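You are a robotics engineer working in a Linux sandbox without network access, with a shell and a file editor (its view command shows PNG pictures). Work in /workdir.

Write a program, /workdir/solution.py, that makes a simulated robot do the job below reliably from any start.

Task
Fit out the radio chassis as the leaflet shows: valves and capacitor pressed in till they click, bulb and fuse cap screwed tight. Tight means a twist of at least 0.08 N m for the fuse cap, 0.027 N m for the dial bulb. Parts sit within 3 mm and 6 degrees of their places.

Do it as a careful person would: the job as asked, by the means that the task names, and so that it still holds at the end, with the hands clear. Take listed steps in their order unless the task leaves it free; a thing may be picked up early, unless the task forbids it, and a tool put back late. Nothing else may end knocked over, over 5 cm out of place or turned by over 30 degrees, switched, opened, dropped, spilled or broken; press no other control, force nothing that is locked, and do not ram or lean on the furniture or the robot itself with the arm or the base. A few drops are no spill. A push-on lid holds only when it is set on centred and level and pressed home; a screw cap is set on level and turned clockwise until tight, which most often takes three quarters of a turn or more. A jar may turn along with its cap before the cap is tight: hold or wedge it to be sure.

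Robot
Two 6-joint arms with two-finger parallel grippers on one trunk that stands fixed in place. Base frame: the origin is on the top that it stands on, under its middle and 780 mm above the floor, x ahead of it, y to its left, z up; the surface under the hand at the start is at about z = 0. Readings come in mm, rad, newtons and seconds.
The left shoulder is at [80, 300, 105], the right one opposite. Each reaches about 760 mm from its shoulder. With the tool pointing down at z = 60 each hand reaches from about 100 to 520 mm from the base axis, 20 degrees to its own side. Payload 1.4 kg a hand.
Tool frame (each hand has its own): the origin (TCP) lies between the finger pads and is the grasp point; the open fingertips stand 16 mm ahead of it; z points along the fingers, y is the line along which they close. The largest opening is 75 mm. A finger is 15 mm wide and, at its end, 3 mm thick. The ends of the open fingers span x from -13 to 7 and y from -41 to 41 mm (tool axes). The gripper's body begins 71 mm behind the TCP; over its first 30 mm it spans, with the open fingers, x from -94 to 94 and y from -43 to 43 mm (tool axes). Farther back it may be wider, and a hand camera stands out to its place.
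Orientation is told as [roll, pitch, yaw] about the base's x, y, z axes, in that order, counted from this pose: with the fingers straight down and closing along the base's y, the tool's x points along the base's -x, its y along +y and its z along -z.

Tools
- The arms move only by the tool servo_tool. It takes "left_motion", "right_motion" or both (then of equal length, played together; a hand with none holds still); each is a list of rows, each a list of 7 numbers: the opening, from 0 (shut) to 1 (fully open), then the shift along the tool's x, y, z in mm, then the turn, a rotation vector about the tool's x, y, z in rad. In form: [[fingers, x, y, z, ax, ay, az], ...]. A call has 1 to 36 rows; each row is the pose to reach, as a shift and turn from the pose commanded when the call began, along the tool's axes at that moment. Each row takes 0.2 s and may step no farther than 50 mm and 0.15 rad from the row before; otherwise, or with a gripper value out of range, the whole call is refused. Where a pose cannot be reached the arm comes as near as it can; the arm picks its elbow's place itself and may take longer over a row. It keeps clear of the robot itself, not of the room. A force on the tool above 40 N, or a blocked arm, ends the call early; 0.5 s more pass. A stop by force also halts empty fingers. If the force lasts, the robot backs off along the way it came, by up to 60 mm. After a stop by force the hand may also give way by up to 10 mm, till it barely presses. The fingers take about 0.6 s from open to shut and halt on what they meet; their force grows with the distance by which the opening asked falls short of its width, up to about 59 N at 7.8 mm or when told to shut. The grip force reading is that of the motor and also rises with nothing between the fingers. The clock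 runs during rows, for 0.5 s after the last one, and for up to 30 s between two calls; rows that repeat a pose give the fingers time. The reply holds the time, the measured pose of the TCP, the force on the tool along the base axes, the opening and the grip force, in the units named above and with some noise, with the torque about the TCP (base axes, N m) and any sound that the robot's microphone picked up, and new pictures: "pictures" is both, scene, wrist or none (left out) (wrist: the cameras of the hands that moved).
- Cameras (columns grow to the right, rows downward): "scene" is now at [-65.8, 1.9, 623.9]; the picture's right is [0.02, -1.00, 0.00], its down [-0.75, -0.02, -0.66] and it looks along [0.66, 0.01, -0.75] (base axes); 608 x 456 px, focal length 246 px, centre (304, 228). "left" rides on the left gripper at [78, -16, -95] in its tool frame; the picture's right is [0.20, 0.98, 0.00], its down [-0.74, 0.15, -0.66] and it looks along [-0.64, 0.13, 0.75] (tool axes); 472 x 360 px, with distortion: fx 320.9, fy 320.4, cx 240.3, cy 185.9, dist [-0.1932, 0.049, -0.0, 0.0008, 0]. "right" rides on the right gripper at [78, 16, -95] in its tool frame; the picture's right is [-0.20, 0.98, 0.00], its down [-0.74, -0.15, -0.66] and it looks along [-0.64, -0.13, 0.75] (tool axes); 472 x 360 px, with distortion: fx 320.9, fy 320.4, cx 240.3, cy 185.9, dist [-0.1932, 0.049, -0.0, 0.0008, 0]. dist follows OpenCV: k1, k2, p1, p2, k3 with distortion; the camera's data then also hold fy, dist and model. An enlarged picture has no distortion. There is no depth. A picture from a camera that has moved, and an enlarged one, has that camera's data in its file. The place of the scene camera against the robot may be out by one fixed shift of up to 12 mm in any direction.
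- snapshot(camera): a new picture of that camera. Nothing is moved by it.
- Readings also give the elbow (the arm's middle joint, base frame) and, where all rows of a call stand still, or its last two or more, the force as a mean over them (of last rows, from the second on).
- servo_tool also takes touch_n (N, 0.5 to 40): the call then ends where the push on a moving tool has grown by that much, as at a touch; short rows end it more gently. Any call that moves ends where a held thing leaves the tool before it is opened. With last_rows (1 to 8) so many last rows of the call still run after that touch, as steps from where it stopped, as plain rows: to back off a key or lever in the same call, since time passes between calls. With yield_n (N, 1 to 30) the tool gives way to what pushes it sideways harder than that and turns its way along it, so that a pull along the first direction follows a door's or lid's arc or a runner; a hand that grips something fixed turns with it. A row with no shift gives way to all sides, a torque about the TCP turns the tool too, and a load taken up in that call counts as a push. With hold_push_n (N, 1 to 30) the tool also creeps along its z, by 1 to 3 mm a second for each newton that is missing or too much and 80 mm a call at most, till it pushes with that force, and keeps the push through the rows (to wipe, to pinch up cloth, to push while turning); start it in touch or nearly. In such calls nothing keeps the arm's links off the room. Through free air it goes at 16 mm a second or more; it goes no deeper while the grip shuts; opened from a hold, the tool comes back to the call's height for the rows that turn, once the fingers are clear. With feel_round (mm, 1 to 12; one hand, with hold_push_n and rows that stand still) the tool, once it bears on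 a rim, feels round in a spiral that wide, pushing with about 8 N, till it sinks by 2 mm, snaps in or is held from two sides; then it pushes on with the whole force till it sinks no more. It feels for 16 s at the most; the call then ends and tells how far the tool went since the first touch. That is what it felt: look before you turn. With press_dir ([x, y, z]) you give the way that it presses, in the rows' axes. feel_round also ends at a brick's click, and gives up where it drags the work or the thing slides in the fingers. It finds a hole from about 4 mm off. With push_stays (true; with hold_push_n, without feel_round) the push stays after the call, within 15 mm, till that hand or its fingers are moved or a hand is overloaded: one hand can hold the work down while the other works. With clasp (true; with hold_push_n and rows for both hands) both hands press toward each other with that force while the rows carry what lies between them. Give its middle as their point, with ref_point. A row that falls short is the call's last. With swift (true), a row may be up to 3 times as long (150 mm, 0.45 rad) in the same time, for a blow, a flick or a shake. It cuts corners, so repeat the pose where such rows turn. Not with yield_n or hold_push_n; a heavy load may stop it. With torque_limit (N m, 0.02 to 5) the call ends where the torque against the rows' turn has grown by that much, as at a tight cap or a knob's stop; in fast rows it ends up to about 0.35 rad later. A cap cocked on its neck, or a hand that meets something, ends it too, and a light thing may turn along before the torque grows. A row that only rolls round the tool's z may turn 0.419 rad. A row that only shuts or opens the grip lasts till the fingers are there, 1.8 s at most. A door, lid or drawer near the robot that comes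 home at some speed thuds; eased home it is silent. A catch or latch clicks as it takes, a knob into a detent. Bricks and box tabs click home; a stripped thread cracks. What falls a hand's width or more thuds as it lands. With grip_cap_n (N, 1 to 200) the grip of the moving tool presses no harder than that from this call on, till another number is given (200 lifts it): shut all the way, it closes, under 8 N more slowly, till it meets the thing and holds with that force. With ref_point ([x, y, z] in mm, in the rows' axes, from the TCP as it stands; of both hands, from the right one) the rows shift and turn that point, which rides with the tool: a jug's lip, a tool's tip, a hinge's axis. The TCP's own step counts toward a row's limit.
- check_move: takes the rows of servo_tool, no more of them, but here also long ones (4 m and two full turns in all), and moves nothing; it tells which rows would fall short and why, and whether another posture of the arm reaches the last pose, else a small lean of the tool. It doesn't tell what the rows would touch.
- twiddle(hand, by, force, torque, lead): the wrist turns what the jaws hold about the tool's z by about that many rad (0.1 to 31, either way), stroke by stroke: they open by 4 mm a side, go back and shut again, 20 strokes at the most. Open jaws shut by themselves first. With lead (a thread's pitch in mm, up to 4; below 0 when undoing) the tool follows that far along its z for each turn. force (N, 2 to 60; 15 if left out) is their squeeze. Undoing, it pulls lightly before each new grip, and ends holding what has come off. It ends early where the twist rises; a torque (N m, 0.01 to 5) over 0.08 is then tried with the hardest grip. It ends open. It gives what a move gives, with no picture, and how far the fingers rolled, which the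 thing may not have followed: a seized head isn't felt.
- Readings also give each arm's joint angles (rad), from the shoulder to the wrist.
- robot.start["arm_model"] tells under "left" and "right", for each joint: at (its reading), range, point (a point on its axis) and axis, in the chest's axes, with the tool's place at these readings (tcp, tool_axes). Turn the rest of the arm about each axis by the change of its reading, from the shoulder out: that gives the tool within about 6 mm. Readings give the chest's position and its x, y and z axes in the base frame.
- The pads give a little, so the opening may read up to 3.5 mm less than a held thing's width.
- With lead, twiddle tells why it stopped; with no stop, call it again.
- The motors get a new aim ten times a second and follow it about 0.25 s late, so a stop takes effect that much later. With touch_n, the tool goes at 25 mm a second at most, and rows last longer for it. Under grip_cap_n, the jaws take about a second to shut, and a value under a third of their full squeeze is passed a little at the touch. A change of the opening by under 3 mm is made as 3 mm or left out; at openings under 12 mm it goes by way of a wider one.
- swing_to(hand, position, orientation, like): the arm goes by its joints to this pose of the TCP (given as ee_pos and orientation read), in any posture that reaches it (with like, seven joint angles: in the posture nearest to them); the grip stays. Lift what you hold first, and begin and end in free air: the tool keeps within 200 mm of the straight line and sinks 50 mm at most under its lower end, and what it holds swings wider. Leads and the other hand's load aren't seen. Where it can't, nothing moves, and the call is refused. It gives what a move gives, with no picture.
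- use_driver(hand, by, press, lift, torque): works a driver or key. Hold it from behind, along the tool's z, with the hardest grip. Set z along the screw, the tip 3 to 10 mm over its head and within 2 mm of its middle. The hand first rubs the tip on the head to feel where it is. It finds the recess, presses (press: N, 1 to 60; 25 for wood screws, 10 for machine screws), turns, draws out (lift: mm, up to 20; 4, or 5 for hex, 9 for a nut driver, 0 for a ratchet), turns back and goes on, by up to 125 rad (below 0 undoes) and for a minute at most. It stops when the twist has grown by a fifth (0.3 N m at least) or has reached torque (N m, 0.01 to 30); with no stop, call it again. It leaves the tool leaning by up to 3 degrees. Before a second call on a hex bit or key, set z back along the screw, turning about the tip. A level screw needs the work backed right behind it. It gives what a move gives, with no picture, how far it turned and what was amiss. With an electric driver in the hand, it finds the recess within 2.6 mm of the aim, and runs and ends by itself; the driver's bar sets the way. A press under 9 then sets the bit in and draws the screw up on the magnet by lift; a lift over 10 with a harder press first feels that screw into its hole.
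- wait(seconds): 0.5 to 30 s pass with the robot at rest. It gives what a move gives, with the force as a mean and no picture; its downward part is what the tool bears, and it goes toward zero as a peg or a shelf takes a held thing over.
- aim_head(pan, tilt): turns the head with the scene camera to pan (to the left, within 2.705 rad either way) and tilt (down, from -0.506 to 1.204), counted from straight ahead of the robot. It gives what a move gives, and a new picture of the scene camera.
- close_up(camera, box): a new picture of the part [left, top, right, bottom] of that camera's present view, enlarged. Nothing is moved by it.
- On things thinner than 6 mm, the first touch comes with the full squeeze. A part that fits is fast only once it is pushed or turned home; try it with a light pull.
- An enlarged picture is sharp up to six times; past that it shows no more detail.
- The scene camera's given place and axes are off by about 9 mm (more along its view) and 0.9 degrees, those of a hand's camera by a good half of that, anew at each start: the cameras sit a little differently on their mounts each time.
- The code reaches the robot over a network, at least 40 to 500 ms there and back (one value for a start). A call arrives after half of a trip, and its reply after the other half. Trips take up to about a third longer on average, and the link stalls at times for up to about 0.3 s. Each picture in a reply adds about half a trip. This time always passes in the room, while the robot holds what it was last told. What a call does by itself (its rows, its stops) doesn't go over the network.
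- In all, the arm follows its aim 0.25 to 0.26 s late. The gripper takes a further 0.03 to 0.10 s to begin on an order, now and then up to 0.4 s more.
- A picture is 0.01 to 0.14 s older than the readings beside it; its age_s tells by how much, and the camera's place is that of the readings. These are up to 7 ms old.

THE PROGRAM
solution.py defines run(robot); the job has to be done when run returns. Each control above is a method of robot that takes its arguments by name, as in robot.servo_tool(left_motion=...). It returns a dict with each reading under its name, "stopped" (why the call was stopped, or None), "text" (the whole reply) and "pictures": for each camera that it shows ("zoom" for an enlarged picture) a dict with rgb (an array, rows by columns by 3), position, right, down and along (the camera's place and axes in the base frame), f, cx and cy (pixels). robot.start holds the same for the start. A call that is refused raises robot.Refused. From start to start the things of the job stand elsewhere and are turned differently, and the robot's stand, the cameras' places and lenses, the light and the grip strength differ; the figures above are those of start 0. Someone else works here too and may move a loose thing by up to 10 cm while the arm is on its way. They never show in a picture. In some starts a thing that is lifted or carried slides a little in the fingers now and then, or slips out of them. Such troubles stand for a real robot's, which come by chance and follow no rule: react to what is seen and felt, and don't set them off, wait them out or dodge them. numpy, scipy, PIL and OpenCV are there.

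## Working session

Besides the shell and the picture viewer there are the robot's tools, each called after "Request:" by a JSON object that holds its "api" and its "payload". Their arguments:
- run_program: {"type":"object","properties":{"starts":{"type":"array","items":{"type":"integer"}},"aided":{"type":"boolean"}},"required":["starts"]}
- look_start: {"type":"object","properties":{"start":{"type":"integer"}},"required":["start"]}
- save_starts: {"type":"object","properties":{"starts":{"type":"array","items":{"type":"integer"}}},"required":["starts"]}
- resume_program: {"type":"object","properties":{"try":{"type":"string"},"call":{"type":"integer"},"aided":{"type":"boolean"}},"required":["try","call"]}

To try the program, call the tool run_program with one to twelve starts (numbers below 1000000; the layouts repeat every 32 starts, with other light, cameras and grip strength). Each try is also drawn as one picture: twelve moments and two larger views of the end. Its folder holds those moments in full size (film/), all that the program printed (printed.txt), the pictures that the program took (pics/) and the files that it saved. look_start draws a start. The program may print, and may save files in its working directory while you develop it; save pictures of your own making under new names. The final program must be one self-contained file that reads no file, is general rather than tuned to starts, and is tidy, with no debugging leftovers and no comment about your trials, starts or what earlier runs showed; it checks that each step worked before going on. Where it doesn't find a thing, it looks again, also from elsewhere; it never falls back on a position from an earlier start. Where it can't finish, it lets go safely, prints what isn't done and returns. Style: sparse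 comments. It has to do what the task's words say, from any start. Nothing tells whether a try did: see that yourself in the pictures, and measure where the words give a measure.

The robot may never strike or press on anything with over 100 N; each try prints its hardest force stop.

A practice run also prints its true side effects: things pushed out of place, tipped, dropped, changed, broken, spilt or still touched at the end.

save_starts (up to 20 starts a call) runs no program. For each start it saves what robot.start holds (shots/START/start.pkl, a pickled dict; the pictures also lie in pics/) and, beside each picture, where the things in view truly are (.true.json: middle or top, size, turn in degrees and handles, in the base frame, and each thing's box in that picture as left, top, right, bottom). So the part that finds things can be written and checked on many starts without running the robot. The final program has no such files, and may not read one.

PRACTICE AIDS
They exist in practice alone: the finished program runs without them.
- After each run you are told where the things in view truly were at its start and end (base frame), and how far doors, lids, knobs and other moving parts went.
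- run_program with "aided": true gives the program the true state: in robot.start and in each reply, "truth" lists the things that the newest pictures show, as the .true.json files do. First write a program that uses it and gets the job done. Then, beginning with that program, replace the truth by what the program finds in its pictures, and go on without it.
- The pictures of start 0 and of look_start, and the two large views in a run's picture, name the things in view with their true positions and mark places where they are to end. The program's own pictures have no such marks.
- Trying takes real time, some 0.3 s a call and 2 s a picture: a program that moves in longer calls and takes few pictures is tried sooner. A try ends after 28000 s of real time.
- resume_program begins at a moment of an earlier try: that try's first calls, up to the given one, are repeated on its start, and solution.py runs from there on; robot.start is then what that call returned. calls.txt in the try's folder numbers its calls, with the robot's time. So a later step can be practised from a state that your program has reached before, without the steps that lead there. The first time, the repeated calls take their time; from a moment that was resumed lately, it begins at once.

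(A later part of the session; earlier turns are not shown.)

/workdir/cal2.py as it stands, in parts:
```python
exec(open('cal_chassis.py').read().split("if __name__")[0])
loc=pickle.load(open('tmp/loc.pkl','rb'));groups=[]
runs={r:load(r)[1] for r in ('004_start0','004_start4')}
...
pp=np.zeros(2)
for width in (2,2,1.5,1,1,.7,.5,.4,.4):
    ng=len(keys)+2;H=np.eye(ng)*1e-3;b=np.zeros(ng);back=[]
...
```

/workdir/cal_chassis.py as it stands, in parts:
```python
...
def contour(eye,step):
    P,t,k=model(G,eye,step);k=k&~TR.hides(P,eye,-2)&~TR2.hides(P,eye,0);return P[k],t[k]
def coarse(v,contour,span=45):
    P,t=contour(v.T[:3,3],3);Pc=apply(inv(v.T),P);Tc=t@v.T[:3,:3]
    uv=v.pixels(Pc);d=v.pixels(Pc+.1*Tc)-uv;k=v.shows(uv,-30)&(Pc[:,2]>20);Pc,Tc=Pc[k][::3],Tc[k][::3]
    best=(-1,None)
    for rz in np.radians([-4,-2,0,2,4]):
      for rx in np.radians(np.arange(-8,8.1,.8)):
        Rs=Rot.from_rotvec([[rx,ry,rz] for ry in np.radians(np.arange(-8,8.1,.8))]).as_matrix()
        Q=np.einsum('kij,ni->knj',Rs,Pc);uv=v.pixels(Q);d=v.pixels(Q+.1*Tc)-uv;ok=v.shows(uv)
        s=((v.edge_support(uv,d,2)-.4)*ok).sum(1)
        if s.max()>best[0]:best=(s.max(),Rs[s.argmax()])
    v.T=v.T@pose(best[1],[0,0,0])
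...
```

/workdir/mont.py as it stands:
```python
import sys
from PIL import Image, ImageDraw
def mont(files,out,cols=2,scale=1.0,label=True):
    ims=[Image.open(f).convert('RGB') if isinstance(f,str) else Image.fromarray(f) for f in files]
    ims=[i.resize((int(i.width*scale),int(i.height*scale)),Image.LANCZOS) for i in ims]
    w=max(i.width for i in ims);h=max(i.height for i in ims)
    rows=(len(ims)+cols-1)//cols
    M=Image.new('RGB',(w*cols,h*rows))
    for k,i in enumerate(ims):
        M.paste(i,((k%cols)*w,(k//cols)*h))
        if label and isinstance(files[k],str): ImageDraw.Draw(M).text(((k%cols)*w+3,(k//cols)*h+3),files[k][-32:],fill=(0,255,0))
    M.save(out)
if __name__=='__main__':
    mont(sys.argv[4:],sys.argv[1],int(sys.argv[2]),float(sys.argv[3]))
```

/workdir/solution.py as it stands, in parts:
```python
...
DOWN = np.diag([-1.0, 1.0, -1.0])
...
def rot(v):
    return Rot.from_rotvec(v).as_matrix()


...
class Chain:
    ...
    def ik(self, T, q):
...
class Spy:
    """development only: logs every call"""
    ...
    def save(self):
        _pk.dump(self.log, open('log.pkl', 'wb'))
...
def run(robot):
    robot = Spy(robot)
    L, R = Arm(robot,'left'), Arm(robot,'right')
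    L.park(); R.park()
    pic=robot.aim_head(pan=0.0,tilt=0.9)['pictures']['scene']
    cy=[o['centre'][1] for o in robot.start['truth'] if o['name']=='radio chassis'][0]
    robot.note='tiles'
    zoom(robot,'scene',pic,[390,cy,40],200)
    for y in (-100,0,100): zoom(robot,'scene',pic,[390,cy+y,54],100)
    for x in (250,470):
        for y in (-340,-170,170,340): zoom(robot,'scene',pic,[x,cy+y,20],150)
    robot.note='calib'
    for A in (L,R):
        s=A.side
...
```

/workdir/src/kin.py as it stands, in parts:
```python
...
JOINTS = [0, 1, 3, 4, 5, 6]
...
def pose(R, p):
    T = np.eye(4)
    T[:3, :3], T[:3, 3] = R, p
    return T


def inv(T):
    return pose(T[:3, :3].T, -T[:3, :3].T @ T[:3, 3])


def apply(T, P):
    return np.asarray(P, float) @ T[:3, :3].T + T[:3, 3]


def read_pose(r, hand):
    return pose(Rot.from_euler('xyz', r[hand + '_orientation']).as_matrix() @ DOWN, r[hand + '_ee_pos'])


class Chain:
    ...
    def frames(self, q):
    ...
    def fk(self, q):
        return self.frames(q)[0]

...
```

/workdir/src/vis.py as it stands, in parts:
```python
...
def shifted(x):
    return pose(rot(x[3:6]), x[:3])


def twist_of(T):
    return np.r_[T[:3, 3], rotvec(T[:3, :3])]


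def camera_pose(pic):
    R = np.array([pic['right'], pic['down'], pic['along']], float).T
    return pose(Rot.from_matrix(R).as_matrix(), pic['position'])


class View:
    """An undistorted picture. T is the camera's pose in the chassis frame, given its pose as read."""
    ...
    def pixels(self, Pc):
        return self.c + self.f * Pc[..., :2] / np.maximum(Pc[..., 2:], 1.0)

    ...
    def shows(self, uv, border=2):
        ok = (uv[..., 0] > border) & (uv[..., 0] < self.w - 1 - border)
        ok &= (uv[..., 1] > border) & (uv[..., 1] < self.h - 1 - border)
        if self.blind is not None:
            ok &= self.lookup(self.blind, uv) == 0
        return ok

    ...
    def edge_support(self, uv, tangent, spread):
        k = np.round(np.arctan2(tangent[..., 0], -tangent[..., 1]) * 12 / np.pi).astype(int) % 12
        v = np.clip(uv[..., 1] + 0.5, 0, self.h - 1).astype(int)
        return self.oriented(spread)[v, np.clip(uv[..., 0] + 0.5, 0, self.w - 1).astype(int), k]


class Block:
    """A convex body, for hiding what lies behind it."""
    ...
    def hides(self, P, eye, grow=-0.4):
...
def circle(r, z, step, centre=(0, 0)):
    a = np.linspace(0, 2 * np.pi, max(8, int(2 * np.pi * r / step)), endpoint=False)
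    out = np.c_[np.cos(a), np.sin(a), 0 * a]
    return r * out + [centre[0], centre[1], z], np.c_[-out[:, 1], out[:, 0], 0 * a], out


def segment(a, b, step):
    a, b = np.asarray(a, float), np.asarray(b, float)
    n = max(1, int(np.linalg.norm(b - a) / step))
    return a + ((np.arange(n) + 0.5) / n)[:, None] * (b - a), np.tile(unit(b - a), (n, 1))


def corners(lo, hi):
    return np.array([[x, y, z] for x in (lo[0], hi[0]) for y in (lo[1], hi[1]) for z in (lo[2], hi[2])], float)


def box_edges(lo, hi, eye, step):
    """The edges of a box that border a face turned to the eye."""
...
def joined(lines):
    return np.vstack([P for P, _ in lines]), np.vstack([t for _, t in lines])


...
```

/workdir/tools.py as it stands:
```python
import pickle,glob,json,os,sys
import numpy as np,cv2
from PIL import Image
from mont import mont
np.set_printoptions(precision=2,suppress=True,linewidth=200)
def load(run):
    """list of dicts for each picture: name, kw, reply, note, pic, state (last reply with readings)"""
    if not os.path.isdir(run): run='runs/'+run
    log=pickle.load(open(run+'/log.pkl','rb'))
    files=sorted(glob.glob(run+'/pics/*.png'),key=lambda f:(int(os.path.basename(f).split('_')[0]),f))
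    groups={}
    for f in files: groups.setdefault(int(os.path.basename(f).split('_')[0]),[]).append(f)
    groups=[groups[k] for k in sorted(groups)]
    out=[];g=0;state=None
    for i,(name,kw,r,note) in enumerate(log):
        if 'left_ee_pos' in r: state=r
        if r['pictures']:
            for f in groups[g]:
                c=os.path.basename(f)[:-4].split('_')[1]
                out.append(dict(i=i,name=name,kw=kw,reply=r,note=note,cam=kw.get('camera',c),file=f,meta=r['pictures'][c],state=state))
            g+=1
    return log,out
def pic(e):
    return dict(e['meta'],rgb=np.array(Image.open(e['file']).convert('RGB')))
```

View /workdir/tmp/a.png

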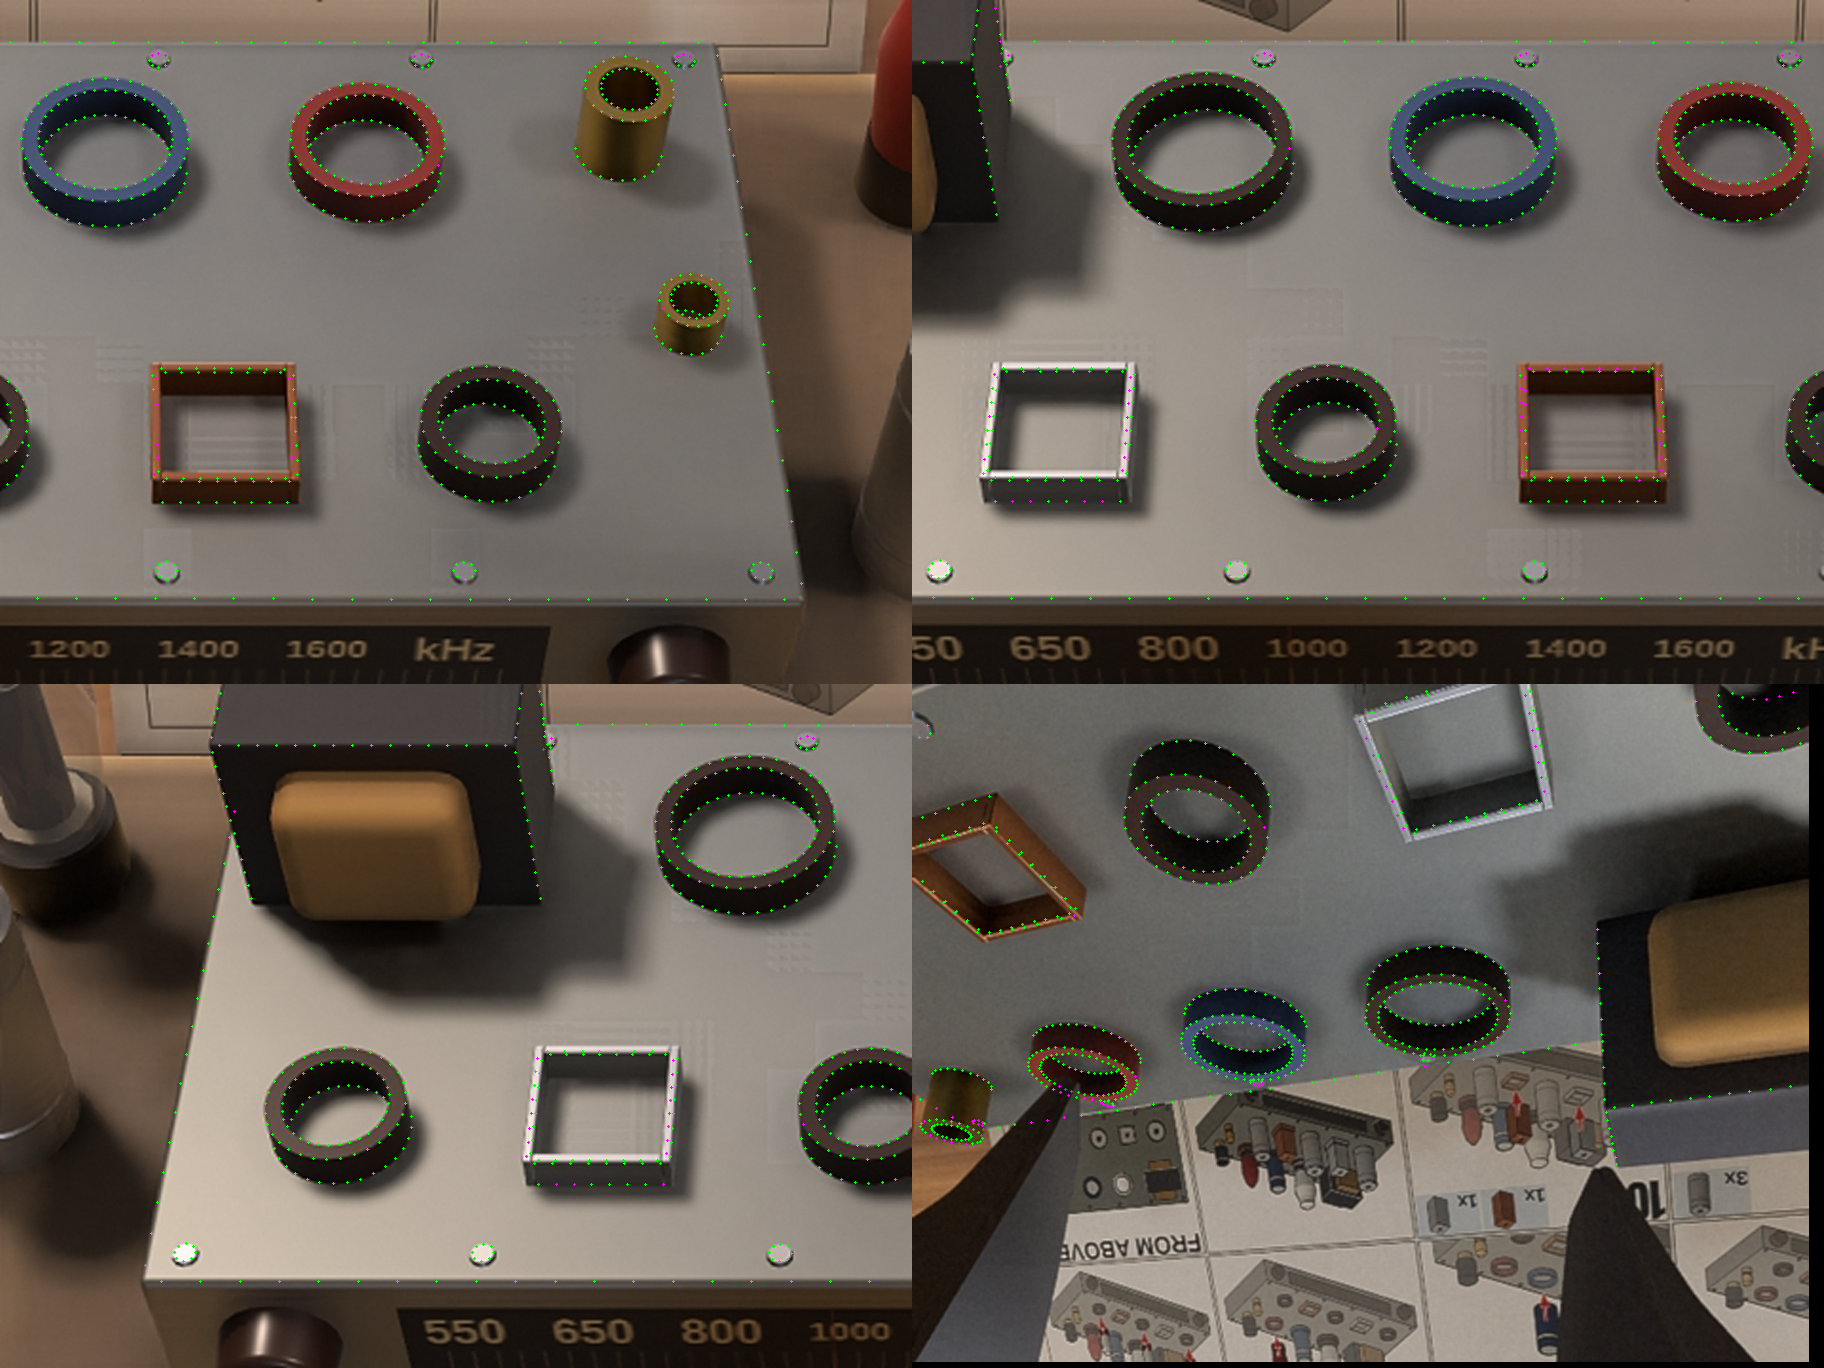

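```bash
cd /workdir; cat > cal3.py <<'E'
exec(open('src/kin.py').read());exec(open('src/vis.py').read())
from tools import *
from scipy.optimize import least_squares
loc,G=pickle.load(open('tmp/loc2.pkl','rb'))
def torque(ch,q):
    F,pts,ax=ch.frames(q)
    c=[(pts[1]+pts[2])/2,(pts[2]+pts[3])/2,(pts[3]+pts[4])/2,pts[5],apply(F,[-44,0,-90])];m=[1.47,.98,.47,.4,.75]
    return np.array([sum(np.cross(c[k]-pts[j],[0,0,-9.81e-3*m[k]])@ax[j] for k in range(max(j-1,0),5)) for j in range(6)])
for run,cy in (('004_start0',20),('004_start4',-80)):
  log,Ps=load(run);st=log[0][2]
  for hand in ('left','right'):
    ch=Chain(st,hand);D=[]
    for Ts,r,a in loc:
        if r==run and a and a['cam']==hand:
            q=np.array(a['state'][hand+'_joint angles'])[JOINTS];Tr=read_pose(a['state'],hand)
            prev=[l[2] for l in log[:a['i']] if 'left_ee_pos' in l[2]][-2];dq=q-np.array(prev[hand+'_joint angles'])[JOINTS]
            D.append((q,Tr,camera_pose(a['meta']),Ts[0],torque(ch,q),np.sign(dq)))
    M=np.array([twist_of(inv(d[1])@d[2]) for d in D]);print(run,hand,'mount',M.mean(0),M.std(0),'fk err',np.abs([twist_of(inv(ch.fk(d[0]))@d[1]) for d in D]).max(0))
    for name,use in (('off',[1,0,0,0]),('off+sag',[1,1,0,0]),('off+sag+lash',[1,1,1,0]),('off+sag+gain',[1,1,0,1])):
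        def res(x,show=False):
            out=[]
            for q,Tr,Tc,Tt,tau,sg in D:
                qq=q+x[12:18]*use[0]+x[18:24]*tau*use[1]+x[24:30]*sg*use[2]+x[30:36]*(q-ch.at)*use[3]
                Tool=pose(np.eye(3),[-390,-cy,0])@shifted(x[:6])@ch.fk(qq)@inv(ch.fk(q))@Tr
                Mnt=inv(Tr)@Tc@shifted(x[6:12])
                e=twist_of(inv(Tool)@Tt@inv(Mnt));out.append(e/[.5,.5,.5,.003,.003,.003])
            if show:return np.array(out)*[.5,.5,.5,.172,.172,.172]
            return np.r_[np.ravel(out),x/np.r_[3,3,3,.003,.003,.003,[4]*3,[.007]*3,[.04]*6,[.01]*6,[.005]*6,[.02]*6]]
        x=least_squares(res,np.zeros(36),x_scale='jac').x;e=res(x,True)
        print('  ',name,'rms',np.sqrt((e**2).mean(0)),'base',x[:3],'cam',x[6:9],np.degrees(x[9:12]),'\n      off',np.degrees(x[12:18]),'sag',np.degrees(x[18:24]),'lash',np.degrees(x[24:30]) if use[2] else x[30:]*100)
print([d[4] for d in D[:4]])
E
time python3 cal3.py
```

```text
004_start0 left mount [ 78.54 -16.24 -94.48  -0.6   -0.49   1.3 ] [0.24 0.32 0.22 0.   0.   0.  ] fk err [0.48 0.61 0.37 0.   0.   0.  ]
   off rms [0.39 0.44 0.44 0.07 0.12 0.11] base [ 7.62  2.25 -3.78] cam [2.03 0.88 7.85] [0.13 0.43 0.42] 
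      off [-0.01  0.54  0.06  2.21 -0.11 -2.55] sag [0. 0. 0. 0. 0. 0.] lash [0. 0. 0. 0. 0. 0.]
   off+sag rms [0.39 0.45 0.42 0.07 0.1  0.11] base [ 7.46  2.32 -3.01] cam [2.02 0.1  8.7 ] [0.11 0.43 0.42] 
      off [-0.01  0.57 -0.32  2.23 -0.1  -2.54] sag [ 0.    0.    0.05  0.15  0.36 -0.  ] lash [0. 0. 0. 0. 0. 0.]
   off+sag+lash rms [0.34 0.3  0.42 0.06 0.12 0.09] base [ 6.61  3.13 -2.78] cam [1.85 0.25 8.8 ] [0.1  0.41 0.41] 
      off [ 0.02  0.79 -0.77  2.23 -0.08 -2.55] sag [ 0.    0.01  0.08  0.18  0.36 -0.  ] lash [-0.07 -0.01  0.04  0.02 -0.02 -0.03]
   off+sag+gain rms [0.31 0.45 0.37 0.07 0.1  0.1 ] base [ 7.49  2.45 -2.57] cam [2.02 0.24 8.57] [0.08 0.43 0.42] 
      off [ 0.   -0.1   0.49  1.95 -0.12 -2.53] sag [-0.    0.08 -0.08  0.49  0.02 -0.  ] lash [-0.03 -0.8   0.51  0.76 -0.79 -0.13]
004_start0 right mount [ 77.86  15.58 -94.53  -0.51  -0.63   1.69] [0.24 0.27 0.18 0.   0.   0.  ] fk err [0.79 0.47 0.58 0.   0.   0.  ]
   off rms [0.28 0.29 0.23 0.06 0.07 0.11] base [-6.28 -1.37 -0.12] cam [ -5.24   3.95 -12.35] [-0.19 -0.73 -0.37] 
      off [ 0.8   0.02  0.66 -2.41  1.73  3.02] sag [0. 0. 0. 0. 0. 0.] lash [0. 0. 0. 0. 0. 0.]
   off+sag rms [0.28 0.29 0.2  0.06 0.05 0.11] base [-6.27 -1.32  0.61] cam [ -5.23   3.11 -11.4 ] [-0.22 -0.74 -0.38] 
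      off [ 0.82 -0.11  0.22 -2.36  1.76  3.04] sag [-0.    0.01  0.07  0.14  0.47  0.  ] lash [0. 0. 0. 0. 0. 0.]
   off+sag+lash rms [0.23 0.27 0.21 0.04 0.05 0.09] base [-6.45 -1.48  0.48] cam [ -5.14   3.1  -11.43] [-0.21 -0.73 -0.37] 
      off [ 0.82 -0.17  0.14 -2.3   1.77  3.02] sag [-0.    0.04  0.05  0.15  0.33  0.  ] lash [-0.02 -0.01  0.03 -0.01 -0.04 -0.06]
   off+sag+gain rms [0.21 0.25 0.19 0.06 0.05 0.11] base [-5.19 -0.28 -0.43] cam [ -5.26   2.71 -10.96] [-0.26 -0.74 -0.38] 
      off [ 0.53 -0.29  0.46 -2.09  1.75  3.05] sag [0.   0.01 0.02 0.22 0.05 0.  ] lash [ 0.69  0.73  0.35 -0.05 -0.67 -0.02]
004_start4 left mount [ 78.27 -15.73 -94.55  -0.6   -0.49   1.3 ] [0.4  0.29 0.14 0.   0.   0.  ] fk err [0.39 0.59 0.54 0.   0.   0.  ]
   off rms [0.49 0.66 0.66 0.11 0.11 0.14] base [ 6.04 -0.78 -3.36] cam [3.58 0.8  2.01] [-0.06  0.24  0.21] 
      off [-0.39  1.03 -0.17  2.29  0.35 -2.21] sag [0. 0. 0. 0. 0. 0.] lash [0. 0. 0. 0. 0. 0.]
   off+sag rms [0.47 0.63 0.46 0.08 0.09 0.14] base [ 6.4  -1.22 -3.7 ] cam [3.49 0.37 2.87] [-0.01  0.28  0.23] 
      off [-0.33  0.47 -1.96  2.63  0.43 -2.18] sag [-0.    0.06  0.29 -0.13  0.36 -0.  ] lash [0. 0. 0. 0. 0. 0.]
   off+sag+lash rms [0.4  0.31 0.35 0.1  0.09 0.15] base [ 5.2  -0.14 -3.18] cam [3.27 0.58 2.94] [0.01 0.24 0.21] 
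      off [-0.3   0.7  -2.33  2.67  0.51 -2.18] sag [-0.    0.08  0.28 -0.1   0.26  0.  ] lash [-0.09 -0.04  0.06  0.01 -0.04 -0.03]
   off+sag+gain rms [0.36 0.61 0.45 0.09 0.1  0.15] base [ 5.75 -0.35 -3.3 ] cam [3.47 0.46 2.76] [-0.07  0.28  0.24] 
      off [-0.12  0.23 -1.27  2.45  0.42 -2.17] sag [ 0.    0.12  0.12  0.32  0.   -0.  ] lash [-0.46 -0.42  0.99  0.95 -1.12 -0.05]
004_start4 right mount [ 78.41  15.99 -94.66  -0.52  -0.63   1.69] [0.18 0.36 0.2  0.   0.   0.  ] fk err [0.52 0.49 0.56 0.   0.   0.  ]
   off rms [0.41 0.36 0.38 0.04 0.05 0.11] base [13.79 -3.89 -4.12] cam [ 3.74 -2.12 -0.67] [-0.28 -0.07 -0.03] 
      off [0.13 0.52 0.08 4.   0.64 3.27] sag [0. 0. 0. 0. 0. 0.] lash [0. 0. 0. 0. 0. 0.]
   off+sag rms [0.39 0.4  0.34 0.05 0.04 0.11] base [12.82 -4.46 -3.3 ] cam [ 3.75 -3.24  0.54] [-0.28 -0.07 -0.04] 
      off [ 0.13  0.94 -1.01  4.09  0.62  3.25] sag [ 0.   -0.03  0.12  0.18 -0.06  0.  ] lash [0. 0. 0. 0. 0. 0.]
   off+sag+lash rms [0.35 0.27 0.35 0.05 0.06 0.09] base [11.76 -4.81 -3.07] cam [ 3.73 -3.05  0.63] [-0.3  -0.07 -0.03] 
      off [ 0.15  1.15 -1.25  4.09  0.66  3.22] sag [ 0.   -0.03  0.12  0.21 -0.02  0.  ] lash [-0.06 -0.01  0.04  0.02 -0.01 -0.06]
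   off+sag+gain rms [0.33 0.4  0.27 0.05 0.05 0.11] base [12.23 -5.2  -2.54] cam [ 3.78 -2.82  0.11] [-0.26 -0.08 -0.04] 
      off [ 0.26  0.53 -0.52  3.67  0.6   3.28] sag [-0.    0.03  0.05  0.55 -0.06  0.  ] lash [-0.31 -0.78  0.49  1.09  0.15 -0.15]
[array([ 0.  ,  5.67,  5.65,  0.6 ,  0.03, -0.  ]), array([ 0.  ,  7.54,  5.54,  0.43,  0.02, -0.  ]), array([ 0.  ,  7.33,  5.48,  0.37, -0.12, -0.  ]), array([ 0.  ,  5.09,  6.22,  1.03, -0.06, -0.  ])]
real	0m33.051s
user	0m32.628s
sys	0m0.133s
```

```bash
cd /workdir
sed -i 's/^G.update(th=107.*/G.update(pickle.load(open("tmp\/loc2.pkl","rb"))[1]);G.update(so=15.6,si=13.5,sh=8.3)/; s/for width in (2,2,1.5,1,1,.7,.5,.4,.4)/for width in (.5,.4,.3,.3)/; s/tmp\/loc.pkl/tmp\/loc2.pkl/' cal2.py; python3 cal2.py | tail -2
cat > src/chassis.py <<'E'


PLATE = 54.0
BOARD = 9.0
# x, y, outer radius, inner radius, height
TUBES = {
    'bulb': (-7.4, -146.0, 7.5, 5.0, 9.6),
    'fuse': (45.9, -135.95, 10.0, 6.4, 19.7),
    'large valve': (40.9, 43.25, 20.3, 16.75, 8.5),
    'capacitor': (40.9, -18.2, 18.85, 15.15, 8.5),
    'red valve': (40.9, -77.6, 17.35, 13.65, 8.5),
    'left': (-39.7, 125.8, 14.8, 11.25, 8.5),
    'middle': (-39.7, 13.05, 14.8, 11.25, 8.5),
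    'right': (-39.7, -99.7, 14.8, 11.25, 8.5),
}
FRAMES = {'silver coil': (-39.7, 69.4, 15.5, 13.5, 8.2), 'copper coil': (-39.7, -43.3, 15.5, 13.5, 8.2)}
SOCKETS = {**TUBES, **FRAMES}
CORE = ([23.35, 88.8, PLATE], [58.6, 153.65, 105.5])
CHASSIS = [Block(corners(*box)) for box in (([-80, -162, BOARD], [80, 162, PLATE]), CORE, ([11, 100, 60], [71, 143, 100]))]
KNOBS = [Block(corners([-94, y - 12, 24], [-80, y + 12, 50])) for y in (-135, 135)]


def chassis_edges(eye, step):
    lines = []
    for x, y, outer, inner, h in TUBES.values():
        lines += [circle(r, PLATE + h, step, (x, y))[:2] for r in (outer, inner)]
        P, tangent, out = circle(outer, PLATE, step, (x, y))
        near = out @ (eye - [x, y, 0]) > outer
        lines.append((P[near], tangent[near]))
        P, tangent, _ = circle(inner, PLATE, step, (x, y))
        mouth = P + (eye - P) * h / max(eye[2] - PLATE, 1)
        clear = np.hypot(mouth[:, 0] - x, mouth[:, 1] - y) < inner - 0.5
        lines.append((P[clear], tangent[clear]))
    for x, y, outer, inner, h in FRAMES.values():
        lines += box_edges([x - outer, y - outer, PLATE], [x + outer, y + outer, PLATE + h], eye, step)
        rim = corners([x - inner, y - inner, PLATE + h], [x + inner, y + inner, PLATE + h])[[0, 2, 6, 4, 0]]
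        lines += [segment(a, b, step) for a, b in zip(rim, rim[1:])]
    rim = corners([-79.4, -162, PLATE], [79.4, 162, PLATE])[[0, 2, 6, 4, 0]]
    lines += [segment(a, b, 2 * step) for a, b in zip(rim, rim[1:])]
    lines += [circle(2.2, PLATE + 0.7, step, (-72.8, y))[:2] for y in np.linspace(-154, 154, 6)]
    lines += box_edges(*CORE, eye, 1.5 * step)
    P, tangent = joined(lines)
    seen = ~(CHASSIS[1].hides(P, eye, -1) | CHASSIS[2].hides(P, eye, 1))
    return P[seen], tangent[seen]
E
cat > src/arm.py <<'E'


FULL = 75.0
LINK_MASS = np.array([1.47, 0.98, 0.47, 0.4, 0.75])
# base shift and turn, joint offsets, give per N m, camera shift and turn
CAL_SPREAD = np.r_[[12] * 3, 0.004, 0.004, 0.02, 0.02, 0.02, 0.02, 0.06, 0.06, 0.06, 1e-4, 0.001, 0.002, 0.004, 0.004, 1e-4, [7] * 3, [0.008] * 3]
CAL_USUAL = np.r_[np.zeros(12), 0, 0.0005, 0.0015, 0.003, 0.003, 0, np.zeros(6)]


def heading(azimuth, lean, roll=0.0):
    """Tool axes that lean from straight down toward the azimuth, the camera underneath."""
    return rot([0, 0, azimuth]) @ rot([0, -lean, 0]) @ DOWN @ rot([0, 0, roll])


class Arm:
    """One arm, with the model that maps its readings to where the hand truly is in the chassis frame."""

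    def __init__(self, robot, hand):
        self.robot, self.hand = robot, hand
        self.side = 1 if hand == 'left' else -1
        self.chain = Chain(robot.start, hand)
        self.reply = robot.start
        self.grip = 1.0
        self.stand = np.eye(4)
        self.cal = CAL_USUAL.copy()
        self.sightings = []
        self.camera_on_tool = None
        self.mounts = [inv(self.read) @ camera_pose(robot.start['pictures'][hand])]
        self.mount = self.mounts[0]

    def reading(self, name):
        return self.reply[self.hand + '_' + name]

    @property
    def read(self):
        return read_pose(self.reply, self.hand)

    @property
    def q(self):
        return self.joints_of(self.read)

    def joints_of(self, read):
        rough = np.array(self.reading('joint angles'))[JOINTS]
        q = self.chain.ik(read, rough)
        return rough if q is None or np.abs(q - rough).max() > 0.2 else q

    def load(self, q):
        F, pts, axes = self.chain.frames(q)
        centres = np.vstack([(pts[1:4] + pts[2:5]) / 2, pts[5], apply(F, [-44, 0, -90])])
        lever = centres[None] - pts[:, None]
        moment = axes[:, None, 1] * lever[..., 0] - axes[:, None, 0] * lever[..., 1]
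        return (moment * np.triu(np.ones((6, 5)), -1)) @ LINK_MASS * 9.81e-3

    def flange(self, q, cal, load=None):
        load = self.load(q) if load is None else load
        return self.stand @ shifted(cal[:6]) @ self.chain.fk(q + cal[6:12] + cal[12:18] * load)

    def camera_at(self, q):
        return self.flange(q, self.cal) @ self.mount @ shifted(self.cal[18:])

    @property
    def lens(self):
        """The camera's pose in the frame of the fingers."""
        return self.mount @ shifted(self.cal[18:]) if self.camera_on_tool is None else self.camera_on_tool

    def tool_at(self, q):
        return self.camera_at(q) @ inv(self.lens)

    @property
    def T(self):
        return self.tool_at(self.q)

    def joints_for(self, T, seed):
        """Motor angles that truly put the tool at T, or None."""
        goal = inv(self.stand @ shifted(self.cal[:6])) @ T @ self.lens @ inv(self.mount @ shifted(self.cal[18:]))
        q = self.chain.ik(goal, seed + self.cal[6:12])
        if q is None:
            return None
        q = q - self.cal[6:12] - self.cal[12:18] * self.load(q)
        return q if np.all((q > self.chain.lo + 0.015) & (q < self.chain.hi - 0.015)) else None

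    def calibrate(self):
        self.mount = pose(Rot.from_matrix([M[:3, :3] for M in self.mounts]).mean().as_matrix(),
                          np.mean([M[:3, 3] for M in self.mounts], 0))

        def misfit(cal):
            lens = self.mount @ shifted(cal[18:])
            return np.concatenate([weigh @ twist_of(back @ self.flange(q, cal, load) @ lens)
                                   for q, load, back, weigh in self.sightings] + [(cal - CAL_USUAL) / CAL_SPREAD])

        for _ in range(3):
            r = misfit(self.cal)
            J = np.array([(misfit(self.cal + 1e-3 * s) - r) / 1e-3 for s in np.diag(CAL_SPREAD)]).T
            w = np.r_[np.repeat(1 / (1 + (r[:-24].reshape(-1, 6) ** 2).sum(1) / 40), 6), np.ones(24)]
            self.cal = self.cal - CAL_SPREAD * np.linalg.solve((J * w[:, None]).T @ J, J.T @ (w * r))

    def add_sighting(self, view, information):
        noise = np.linalg.inv(information) + np.diag([0.4] * 3 + [0.0015] * 3) ** 2
        self.sightings.append((view.q, self.load(view.q), inv(view.T), np.linalg.inv(np.linalg.cholesky(noise))))
        self.mounts.append(inv(self.read) @ view.given)
        self.calibrate()

    def look(self, box=(0, 0, 472, 360)):
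        view = View(self.robot.close_up(camera=self.hand, box=[float(b) for b in box])['pictures']['zoom'])
        view.q = self.joints_of(view.given @ inv(self.mount))
        view.T = self.camera_at(view.q)
        return view

    def send(self, rows, **options):
        rows = [[float(v) for v in row] for row in rows]
        self.reply = self.robot.servo_tool(**{self.hand + '_motion': rows}, **options)
        return self.reply

    def follow(self, path, step=40.0, turn=0.13, **options):
        """Runs through the motor angles in turn, by straight lines between them."""
        dense = [self.q]
        for q in path:
            n = int(np.abs(q - dense[-1]).max() / 0.02) + 1
            dense += list(np.linspace(dense[-1], q, n + 1)[1:])
        poses = [self.chain.fk(q) for q in dense]
        gaps = [twist_of(inv(a) @ b) for a, b in zip(poses, poses[1:])]
        way = np.r_[0, np.cumsum([max(np.linalg.norm(g[:3]) / step, np.linalg.norm(g[3:]) / turn, 1e-6) for g in gaps])]
        n = int(way[-1] * 1.1) + 1
        marks = np.linspace(0, way[-1], n + 1)[1:]
        if n > 2:
            marks = np.r_[0.4 * marks[0], marks[:-1], marks[-1] - 0.3 * marks[0], marks[-1]]
        goals = [self.chain.fk([np.interp(m, way, col) for col in np.array(dense).T]) for m in marks]
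        for chunk in np.array_split(np.arange(len(goals)), (len(goals) + 17) // 18):
            back = inv(self.read)
            if self.send([[self.grip, *twist_of(back @ goals[k])] for k in chunk], **options)['stopped']:
                return False
        return True
E
cat > exp3.py <<'E'
def turned_onto(view, contour, span):
    P, t = contour(view.T[:3, 3], 6)
    Pc, tc = apply(inv(view.T), P), t @ view.T[:3, :3]
    keep = view.shows(view.pixels(Pc), -30) & (Pc[:, 2] > 20)
    Pc, tc = Pc[keep], tc[keep]
    best = (-1, np.eye(3))
    angles = np.arange(-span, span + 1e-6, 0.013)
    for rz in np.arange(-round(span / 0.06), round(span / 0.06) + 1) * 0.035:
        for rx in angles:
            Rs = Rot.from_rotvec([[rx, ry, rz] for ry in angles]).as_matrix()
            Q = np.einsum('kij,ni->knj', Rs, Pc)
            uv = view.pixels(Q)
            s = ((view.edge_support(uv, view.pixels(Q + 0.1 * tc) - uv, 2) - 0.4) * view.shows(uv)).sum(1)
            if s.max() > best[0]: best = (s.max(), Rs[s.argmax()])
    return view.T @ pose(best[1].T, [0, 0, 0]) if False else view.T @ pose(best[1].T, [0, 0, 0])
def locate(views, widths, spread=(15,.05), contour=chassis_edges):
    T0=views[0].T
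    f=Fit([(v,contour) for v in views],lambda x:[inv(T0@shifted(x))]*len(views),lambda x:x/np.repeat(spread,3),np.zeros(6),widths,3.0)
    for v in views:v.T=T0@shifted(f.x)
    return f
def zoom(robot, pic, Tc, P, half, cam='scene'):
    c=apply(inv(Tc),P)
    u,v=pic['cx']+pic['f']*c[0]/c[2],pic['cy']+pic['f']*c[1]/c[2]; w=pic['f']*half/c[2]
    H,W=pic['rgb'].shape[:2]
    V=View(robot.close_up(camera=cam,box=[float(max(0,u-w)),float(max(0,v-0.75*w)),float(min(W,u+w)),float(min(H,v+0.75*w))])['pictures']['zoom']);V.T=Tc
    return V
def goto(A,T):
    q=A.joints_for(T,A.q)
    if q is None: print('unreachable',A.hand,T[:3,3]);return False
    A.follow([q]);return True
def park(A):
    goto(A,A.stand@pose(heading(A.side*0.35,0.75),[280,A.side*380,320]))
def setup(robot):
    L,R=Arm(robot,'left'),Arm(robot,'right')
    for A in (L,R):
        goto(A,pose(heading(0,0.4),[380,A.side*300,220]));park(A)
    pic=robot.aim_head(pan=0.0,tilt=0.9)['pictures']['scene']
    cy=[o['centre'][1] for o in robot.start['truth'] if o['name']=='radio chassis'][0]
    W=pose(np.eye(3),[-390,-cy,0]);Tc=W@camera_pose(pic)
    robot.note='chassis'
    v=zoom(robot,pic,Tc,[0,0,40],400);v.T=turned_onto(v,chassis_edges,0.04);locate([v],[4,3,2,1]);Tc=v.T
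    vs=[zoom(robot,pic,Tc,[0,y,54],110) for y in (-85,85)]
    f=locate(vs,[2,1,.5,.5]);Tc=vs[0].T;print('scene',f.score,twist_of(inv(W@vs[0].given)@Tc))
    robot.note='calib'
    for A in (L,R):
        A.stand=W;s=A.side
        for k,(x,y,z,az,tilt,roll) in enumerate([(-70,90,210,-0.6,0.4,0),(-100,30,180,0,0.3,0),(-40,120,180,-1.2,0.3,0),(-40,90,185,-0.6,0.3,0.9),(-60,40,180,-0.6,0.35,-0.9),(-60,30,170,-0.6,0.65,0)]):
            if not goto(A,pose(heading(s*az,tilt,s*roll),[x,s*y-cy*.3,z])):continue
            v=A.look();T0=v.T
            if k<2: v.T=turned_onto(v,chassis_edges,0.15 if k==0 else .05)
            f=locate([v],[5,4,3,2,1.5,1,.6]);print(A.hand,round(f.score,2),f.count,twist_of(inv(T0)@v.T)*[1,1,1,57,57,57])
            A.add_sighting(v,f.information)
        park(A)
        print(A.cal[:3],np.degrees(A.cal[3:12]),A.cal[18:21])
    return L,R,pic,Tc,W
def run(robot):
    np.set_printoptions(precision=2,suppress=True,linewidth=200)
    robot = Spy(robot)
    L,R,pic,Tc,W=setup(robot)
    robot.note='tiles'
    for x in (-150,20,160):
        for y in (-400,-230,0,230,400): zoom(robot,pic,Tc,[x,y,20],140)
    robot.note='truth'
    things={}
    for l in robot.log:
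        for o in l[2].get('truth') or []: things[tuple(o['centre'])]=o
    things=[o for o in things.values() if any(w in o['name'] for w in ('valve','fuse','bulb','capac','coil','screening'))]
    data=dict(Tc=Tc,W=W,things=things,views=[],cal={A.hand:(A.cal,A.mount) for A in (L,R)})
    for k,o in enumerate(things):
        robot.note='part%d'%k
        zoom(robot,pic,Tc,apply(W,o['centre']),75)
    for A in (L,R):
        s=A.side
        robot.note='fingers'
        goto(A,W@pose(heading(-s*.8,.7),[200,s*150,250]))
        for g in (1,.6,.3,0):
            A.grip=g;goto(A,W@pose(heading(-s*.8,0),[170,s*80,90]));A.follow([A.q])
            for box in ((0,0,472,360),(90,90,390,320)):
                v=A.look(box);data['views'].append((len(robot.log)-1,v.T,A.T))
        robot.note='fingers_scene'
        A.grip=.5
        for az,tilt,roll in [(-1.57,1.3,0),(-1.57,1.3,-.7),(-1.57,1.3,0.9),(-1.57,1.3,1.8),(-2.2,1.2,-1)]:
            if goto(A,W@pose(heading(s*az,tilt,s*roll),[110,s*0,150])):
                zoom(robot,pic,Tc,apply(A.T,[-10,0,-25]),80);data['views'].append((len(robot.log)-1,Tc,A.T))
        A.grip=1
        goto(A,W@pose(heading(-s*.8,.7),[200,s*150,250]))
        for k,o in enumerate(things):
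            if (o['centre'][1]>-W[1,3]-60)!=(s>0):continue
            robot.note='part%d'%k
            c=apply(W,o['centre']);az0=np.arctan2(o['centre'][1]-s*300,o['centre'][0]-60)
            for daz in (-1.2,0,1.2):
                Rm=heading(az0,.15)@rot([0,0,daz]);T=pose(Rm,c+[0,0,125-c[2]*.4]+Rm[:,0]*25)
                if A.joints_for(T,A.q) is None: T=pose(heading(az0,.35)@rot([0,0,daz]),T[:3,3]-[30*np.cos(az0),30*np.sin(az0),0])
                if goto(A,T):
                    cc=apply(inv(A.camera_at(A.q)),c);u,v=240+300*cc[0]/cc[2],186+300*cc[1]/cc[2];w=300*70/cc[2]
                    if v<-10: continue
                    V=A.look((max(0,u-w),max(0,v-.8*w),min(472,u+w),min(360,max(v,20)+.8*w)));data['views'].append((len(robot.log)-1,V.T,A.T))
        goto(A,W@pose(heading(0,.5),[350,s*300,250]))
        park(A)
    _pk.dump(data,open('data.pkl','wb'))
    robot.save()
E
cat src/{kin,vis,chassis,arm,dev}.py exp3.py > solution.py
```

```text
Traceback (most recent call last):
  File "/workdir/cal2.py", line 4, in <module>
    for Ts,run,a in loc:
        ^^^^^^^^
ValueError: too many values to unpack (expected 3)
```

Request:
{"api": "run_program", "payload": {"starts": [0,2], "aided": true}}

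```text
start 0: the program ran to its end; ended at 322 s after 216 calls; force stops 0; side effects: none; picture: runs/005_start0/film.png
truly, at the start (base frame, mm): radio chassis middle [384.0, 20.0, 59.0], turned -90.0 degrees; screening can middle [390.0, 235.0, 44.0], turned -90.0 degrees; screening can middle [236.0, 249.0, 16.0], turned -88.0 degrees; screening can middle [359.0, -183.0, 44.0], turned -180.0 degrees; copper coil middle [283.0, -234.0, 37.0], turned -113.0 degrees; fuse cartridge middle [276.0, -110.0, 27.0], turned -15.0 degrees; small valve middle [259.0, 99.0, 11.0], turned 172.0 degrees; small valve middle [469.0, 380.0, 20.0], turned -137.0 degrees; small valve middle [496.0, 314.0, 20.0], turned 17.0 degrees; large valve middle [465.0, 235.0, 55.0], turned -90.0 degrees; red valve middle [465.0, -195.0, 49.0], turned -90.0 degrees; blue capacitor middle [397.0, -426.0, 15.0], turned 45.0 degrees; fuse cap middle [375.0, -305.0, 24.0], turned 109.0 degrees; dial bulb middle [416.0, -210.0, 17.0], turned 121.0 degrees; rechargeable battery middle [300.0, -440.0, 25.0], turned -71.0 degrees; number wheel middle [505.0, -470.0, 52.0], turned to 0.0 degrees (shut 0.0, open 270.0)
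truly, at the end (base frame, mm): radio chassis middle [384.0, 20.0, 59.0], turned -90.0 degrees; screening can middle [390.0, 235.0, 44.0], turned -90.0 degrees; screening can middle [236.0, 249.0, 16.0], turned -88.0 degrees; screening can middle [359.0, -183.0, 44.0], turned -180.0 degrees; silver coil middle [228.0, 437.0, 13.0], turned -37.0 degrees; copper coil middle [283.0, -234.0, 37.0], turned -113.0 degrees; fuse cartridge middle [276.0, -110.0, 27.0], turned -15.0 degrees; small valve middle [259.0, 99.0, 11.0], turned 172.0 degrees; small valve middle [469.0, 380.0, 20.0], turned -137.0 degrees; small valve middle [496.0, 314.0, 20.0], turned 17.0 degrees; large valve middle [465.0, 235.0, 55.0], turned -90.0 degrees; red valve middle [465.0, -195.0, 49.0], turned -90.0 degrees; blue capacitor middle [397.0, -426.0, 15.0], turned 45.0 degrees; fuse cap middle [375.0, -305.0, 24.0], turned 109.0 degrees; dial bulb middle [416.0, -210.0, 17.0], turned 121.0 degrees; battery middle [240.0, -440.0, 25.0], turned -48.0 degrees
truly, parts that move: number wheel turns from 0 (shut) to 270 (open) degrees: 0 at the start, 0 to 0 on the way, 0 at the end
scene 0.15729052868237872 [-1.65  0.01 15.06  0.02 -0.    0.01]
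left 0.2 994 [-5.49  8.91  9.    1.51 -0.18 -2.94]
left 0.21 1077 [ 0.52  4.92  6.39  2.02 -0.94  0.6 ]
left 0.23 1030 [17.67 20.76  7.27  4.66 -2.88 -3.32]
left 0.27 894 [29.54 14.99 10.95  4.1  -4.05 -4.47]
left 0.19 918 [ -0.13 -10.04  -0.92  -1.59  -0.48   2.57]
left 0.24 810 [-9.97 18.43  3.61  4.08  1.42  0.05]
[21.81 -0.6  20.21] [ 0.19  0.07 -0.95 -0.09  3.21 -0.75  1.69 -3.04  2.39] [ 8.3  -1.6   0.11]
right 0.24 1052 [ 9.37  3.18  5.48  3.5   0.86 -3.36]
right 0.24 1046 [-9.95  9.27  2.32  4.88  2.82 -2.03]
right 0.25 1052 [ 3.69 -3.43  1.32 -0.55 -0.94  2.34]
right 0.23 996 [-10.57  11.58  -5.99   2.2    2.17   2.41]
right 0.22 845 [ 1.34 -2.4  -3.32 -0.67  0.18 -1.92]
right 0.25 857 [-8.01  6.29 -2.18  1.11  0.8   1.41]
[ 3.8  15.09 13.91] [-0.11  0.13  0.32 -0.01  2.5   1.35  1.22 -0.83 -2.41] [-1.61  5.65 -8.32]
unreachable left [ 45.24 329.65 135.65]
unreachable left [-177.47  374.32  131.45]

start 2: the program ran to its end; ended at 320 s after 218 calls; force stops 0; side effects: none; picture: runs/005_start2/film.png
truly, at the start (base frame, mm): radio chassis middle [384.0, -80.0, 59.0], turned -90.0 degrees; screening can middle [390.0, 135.0, 44.0], turned -90.0 degrees; screening can middle [455.0, 330.0, 17.0], turned -1.0 degrees; screening can middle [362.0, -298.0, 44.0], turned -42.0 degrees; silver coil middle [402.0, 236.0, 37.0], turned -13.0 degrees; fuse cartridge middle [315.0, -295.0, 27.0], turned -90.0 degrees; small valve middle [220.0, 62.0, 11.0], turned -20.0 degrees; small valve middle [327.0, 328.0, 11.0], turned -172.0 degrees; small valve middle [368.0, 332.0, 11.0], turned 76.0 degrees; large valve middle [465.0, 135.0, 55.0], turned -90.0 degrees; red valve middle [452.0, -291.0, 25.0], turned -39.0 degrees;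 blue capacitor middle [477.0, -430.0, 24.0], turned 148.0 degrees; fuse cap middle [351.0, -453.0, 24.0], turned 106.0 degrees; radio board middle [390.0, -80.0, 9.0], turned -90.0 degrees; radio leaflet middle [605.0, -80.0, 133.0], turned -90.0 degrees; number wheel middle [505.0, -570.0, 52.0], turned to 0.0 degrees (shut 0.0, open 270.0)
truly, at the end (base frame, mm): radio chassis middle [384.0, -80.0, 59.0], turned -90.0 degrees; screening can middle [390.0, 135.0, 44.0], turned -90.0 degrees; screening can middle [455.0, 330.0, 17.0], turned -1.0 degrees; screening can middle [362.0, -298.0, 44.0], turned -42.0 degrees; silver coil middle [402.0, 236.0, 37.0], turned -13.0 degrees; copper coil middle [528.0, -440.0, 28.0], turned 177.0 degrees; fuse cartridge middle [315.0, -295.0, 27.0], turned -90.0 degrees; small valve middle [220.0, 62.0, 11.0], turned -20.0 degrees; small valve middle [327.0, 328.0, 11.0], turned -172.0 degrees; small valve middle [368.0, 332.0, 11.0], turned 76.0 degrees; large valve middle [465.0, 135.0, 55.0], turned -90.0 degrees; red valve middle [452.0, -291.0, 25.0], turned -39.0 degrees; blue capacitor middle [477.0, -430.0, 24.0], turned 148.0 degrees; fuse cap middle [351.0, -453.0, 24.0], turned 106.0 degrees; dial bulb middle [220.0, -408.0, 8.0], turned -175.0 degrees; rechargeable battery middle [300.0, -540.0, 25.0], turned -71.0 degrees
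truly, parts that move: number wheel turns from 0 (shut) to 270 (open) degrees: 0 at the start, 0 to 0 on the way, 0 at the end
scene 0.1969866735292487 [-3.67 -8.76 13.28  0.01  0.    0.02]
left 0.67 1051 [-8.25  1.65 -2.37 -0.44  1.35 -0.65]
left 0.65 1051 [-1.32  1.33  2.68  0.05 -0.   -0.21]
left 0.58 1047 [ 0.49  1.4   0.06  0.22  0.09 -0.01]
left 0.66 1040 [-0.29  0.05 -0.13 -0.12 -0.07 -0.03]
left 0.7 853 [-0.49 -0.94 -0.28 -0.06 -0.18  0.12]
left 0.7 889 [-0.07 -0.47  0.33 -0.05  0.08  0.08]
[ 0.58 -0.18 -2.03] [ 0.1  -0.07  0.02 -0.05 -0.14 -0.51  0.37  0.67  1.41] [-5.62  0.88 -1.86]
right 0.62 1028 [-2.34  1.54 -0.64  0.37 -0.41  3.53]
right 0.6 1082 [-2.72 -2.33 -0.28 -0.04  0.21  0.08]
right 0.6 1009 [-2.43  3.24  0.06  0.2   0.14  0.39]
right 0.65 891 [-1.4   0.95 -0.87  0.49  0.09  0.27]
right 0.63 907 [ 0.03 -0.64 -0.37  0.01  0.31 -0.1 ]
right 0.7 796 [-0.27 -1.34 -0.81 -0.11 -0.   -0.24]
[ 3.98 -0.71  2.1 ] [-0.34 -0.28 -0.53 -0.71 -0.38  0.6  -0.56 -2.56  1.81] [-6.29  0.13  1.62]
unreachable left [-99.31 380.76 130.25]
```

```bash
cd /workdir; sed -i 's/    return view.T @ pose(best\[1\].T.*/    return view.T @ pose(best[1], [0, 0, 0])/' exp3.py
sed -i "s/^loc=pickle.load(open('tmp\/loc2.pkl','rb'));/loc=pickle.load(open('tmp\/loc2.pkl','rb'))[0];/" cal2.py; python3 cal2.py | tail -2; cat src/{kin,vis,chassis,arm,dev}.py exp3.py > solution.py
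```

```text
0.3 0.3621674557260333
{'top': 54.0, 'W': 162.0, 'D': 79.16, 'fx': -39.82, 'f0': 125.8, 'fs': 56.37, 'bx': 40.66, 'yl': 43.24, 'yb': -18.17, 'yr': -77.57, 'h': 8.47, 'ro_l': 20.26, 'ri_l': 16.74, 'ro_b': 18.85, 'ri_b': 15.12, 'ro_r': 17.33, 'ri_r': 13.64, 'ro_s': 14.8, 'ri_s': 11.23, 'so': 15.5, 'si': 13.41, 'sh': 8.44, 'fux': 45.71, 'fuy': -135.96, 'fuh': 19.7, 'fuo': 9.96, 'fui': 6.38, 'bux': -7.56, 'buy': -146.01, 'buh': 9.59, 'buo': 7.46, 'bui': 4.98, 'rvx': 73.21, 'rvy': 153.97, 'rvr': 2.17, 'rvh': 1.14, 'tx0': 23.21, 'tx1': 58.41, 'ty0': 88.85, 'ty1': 153.7, 'th': 105.46}
```

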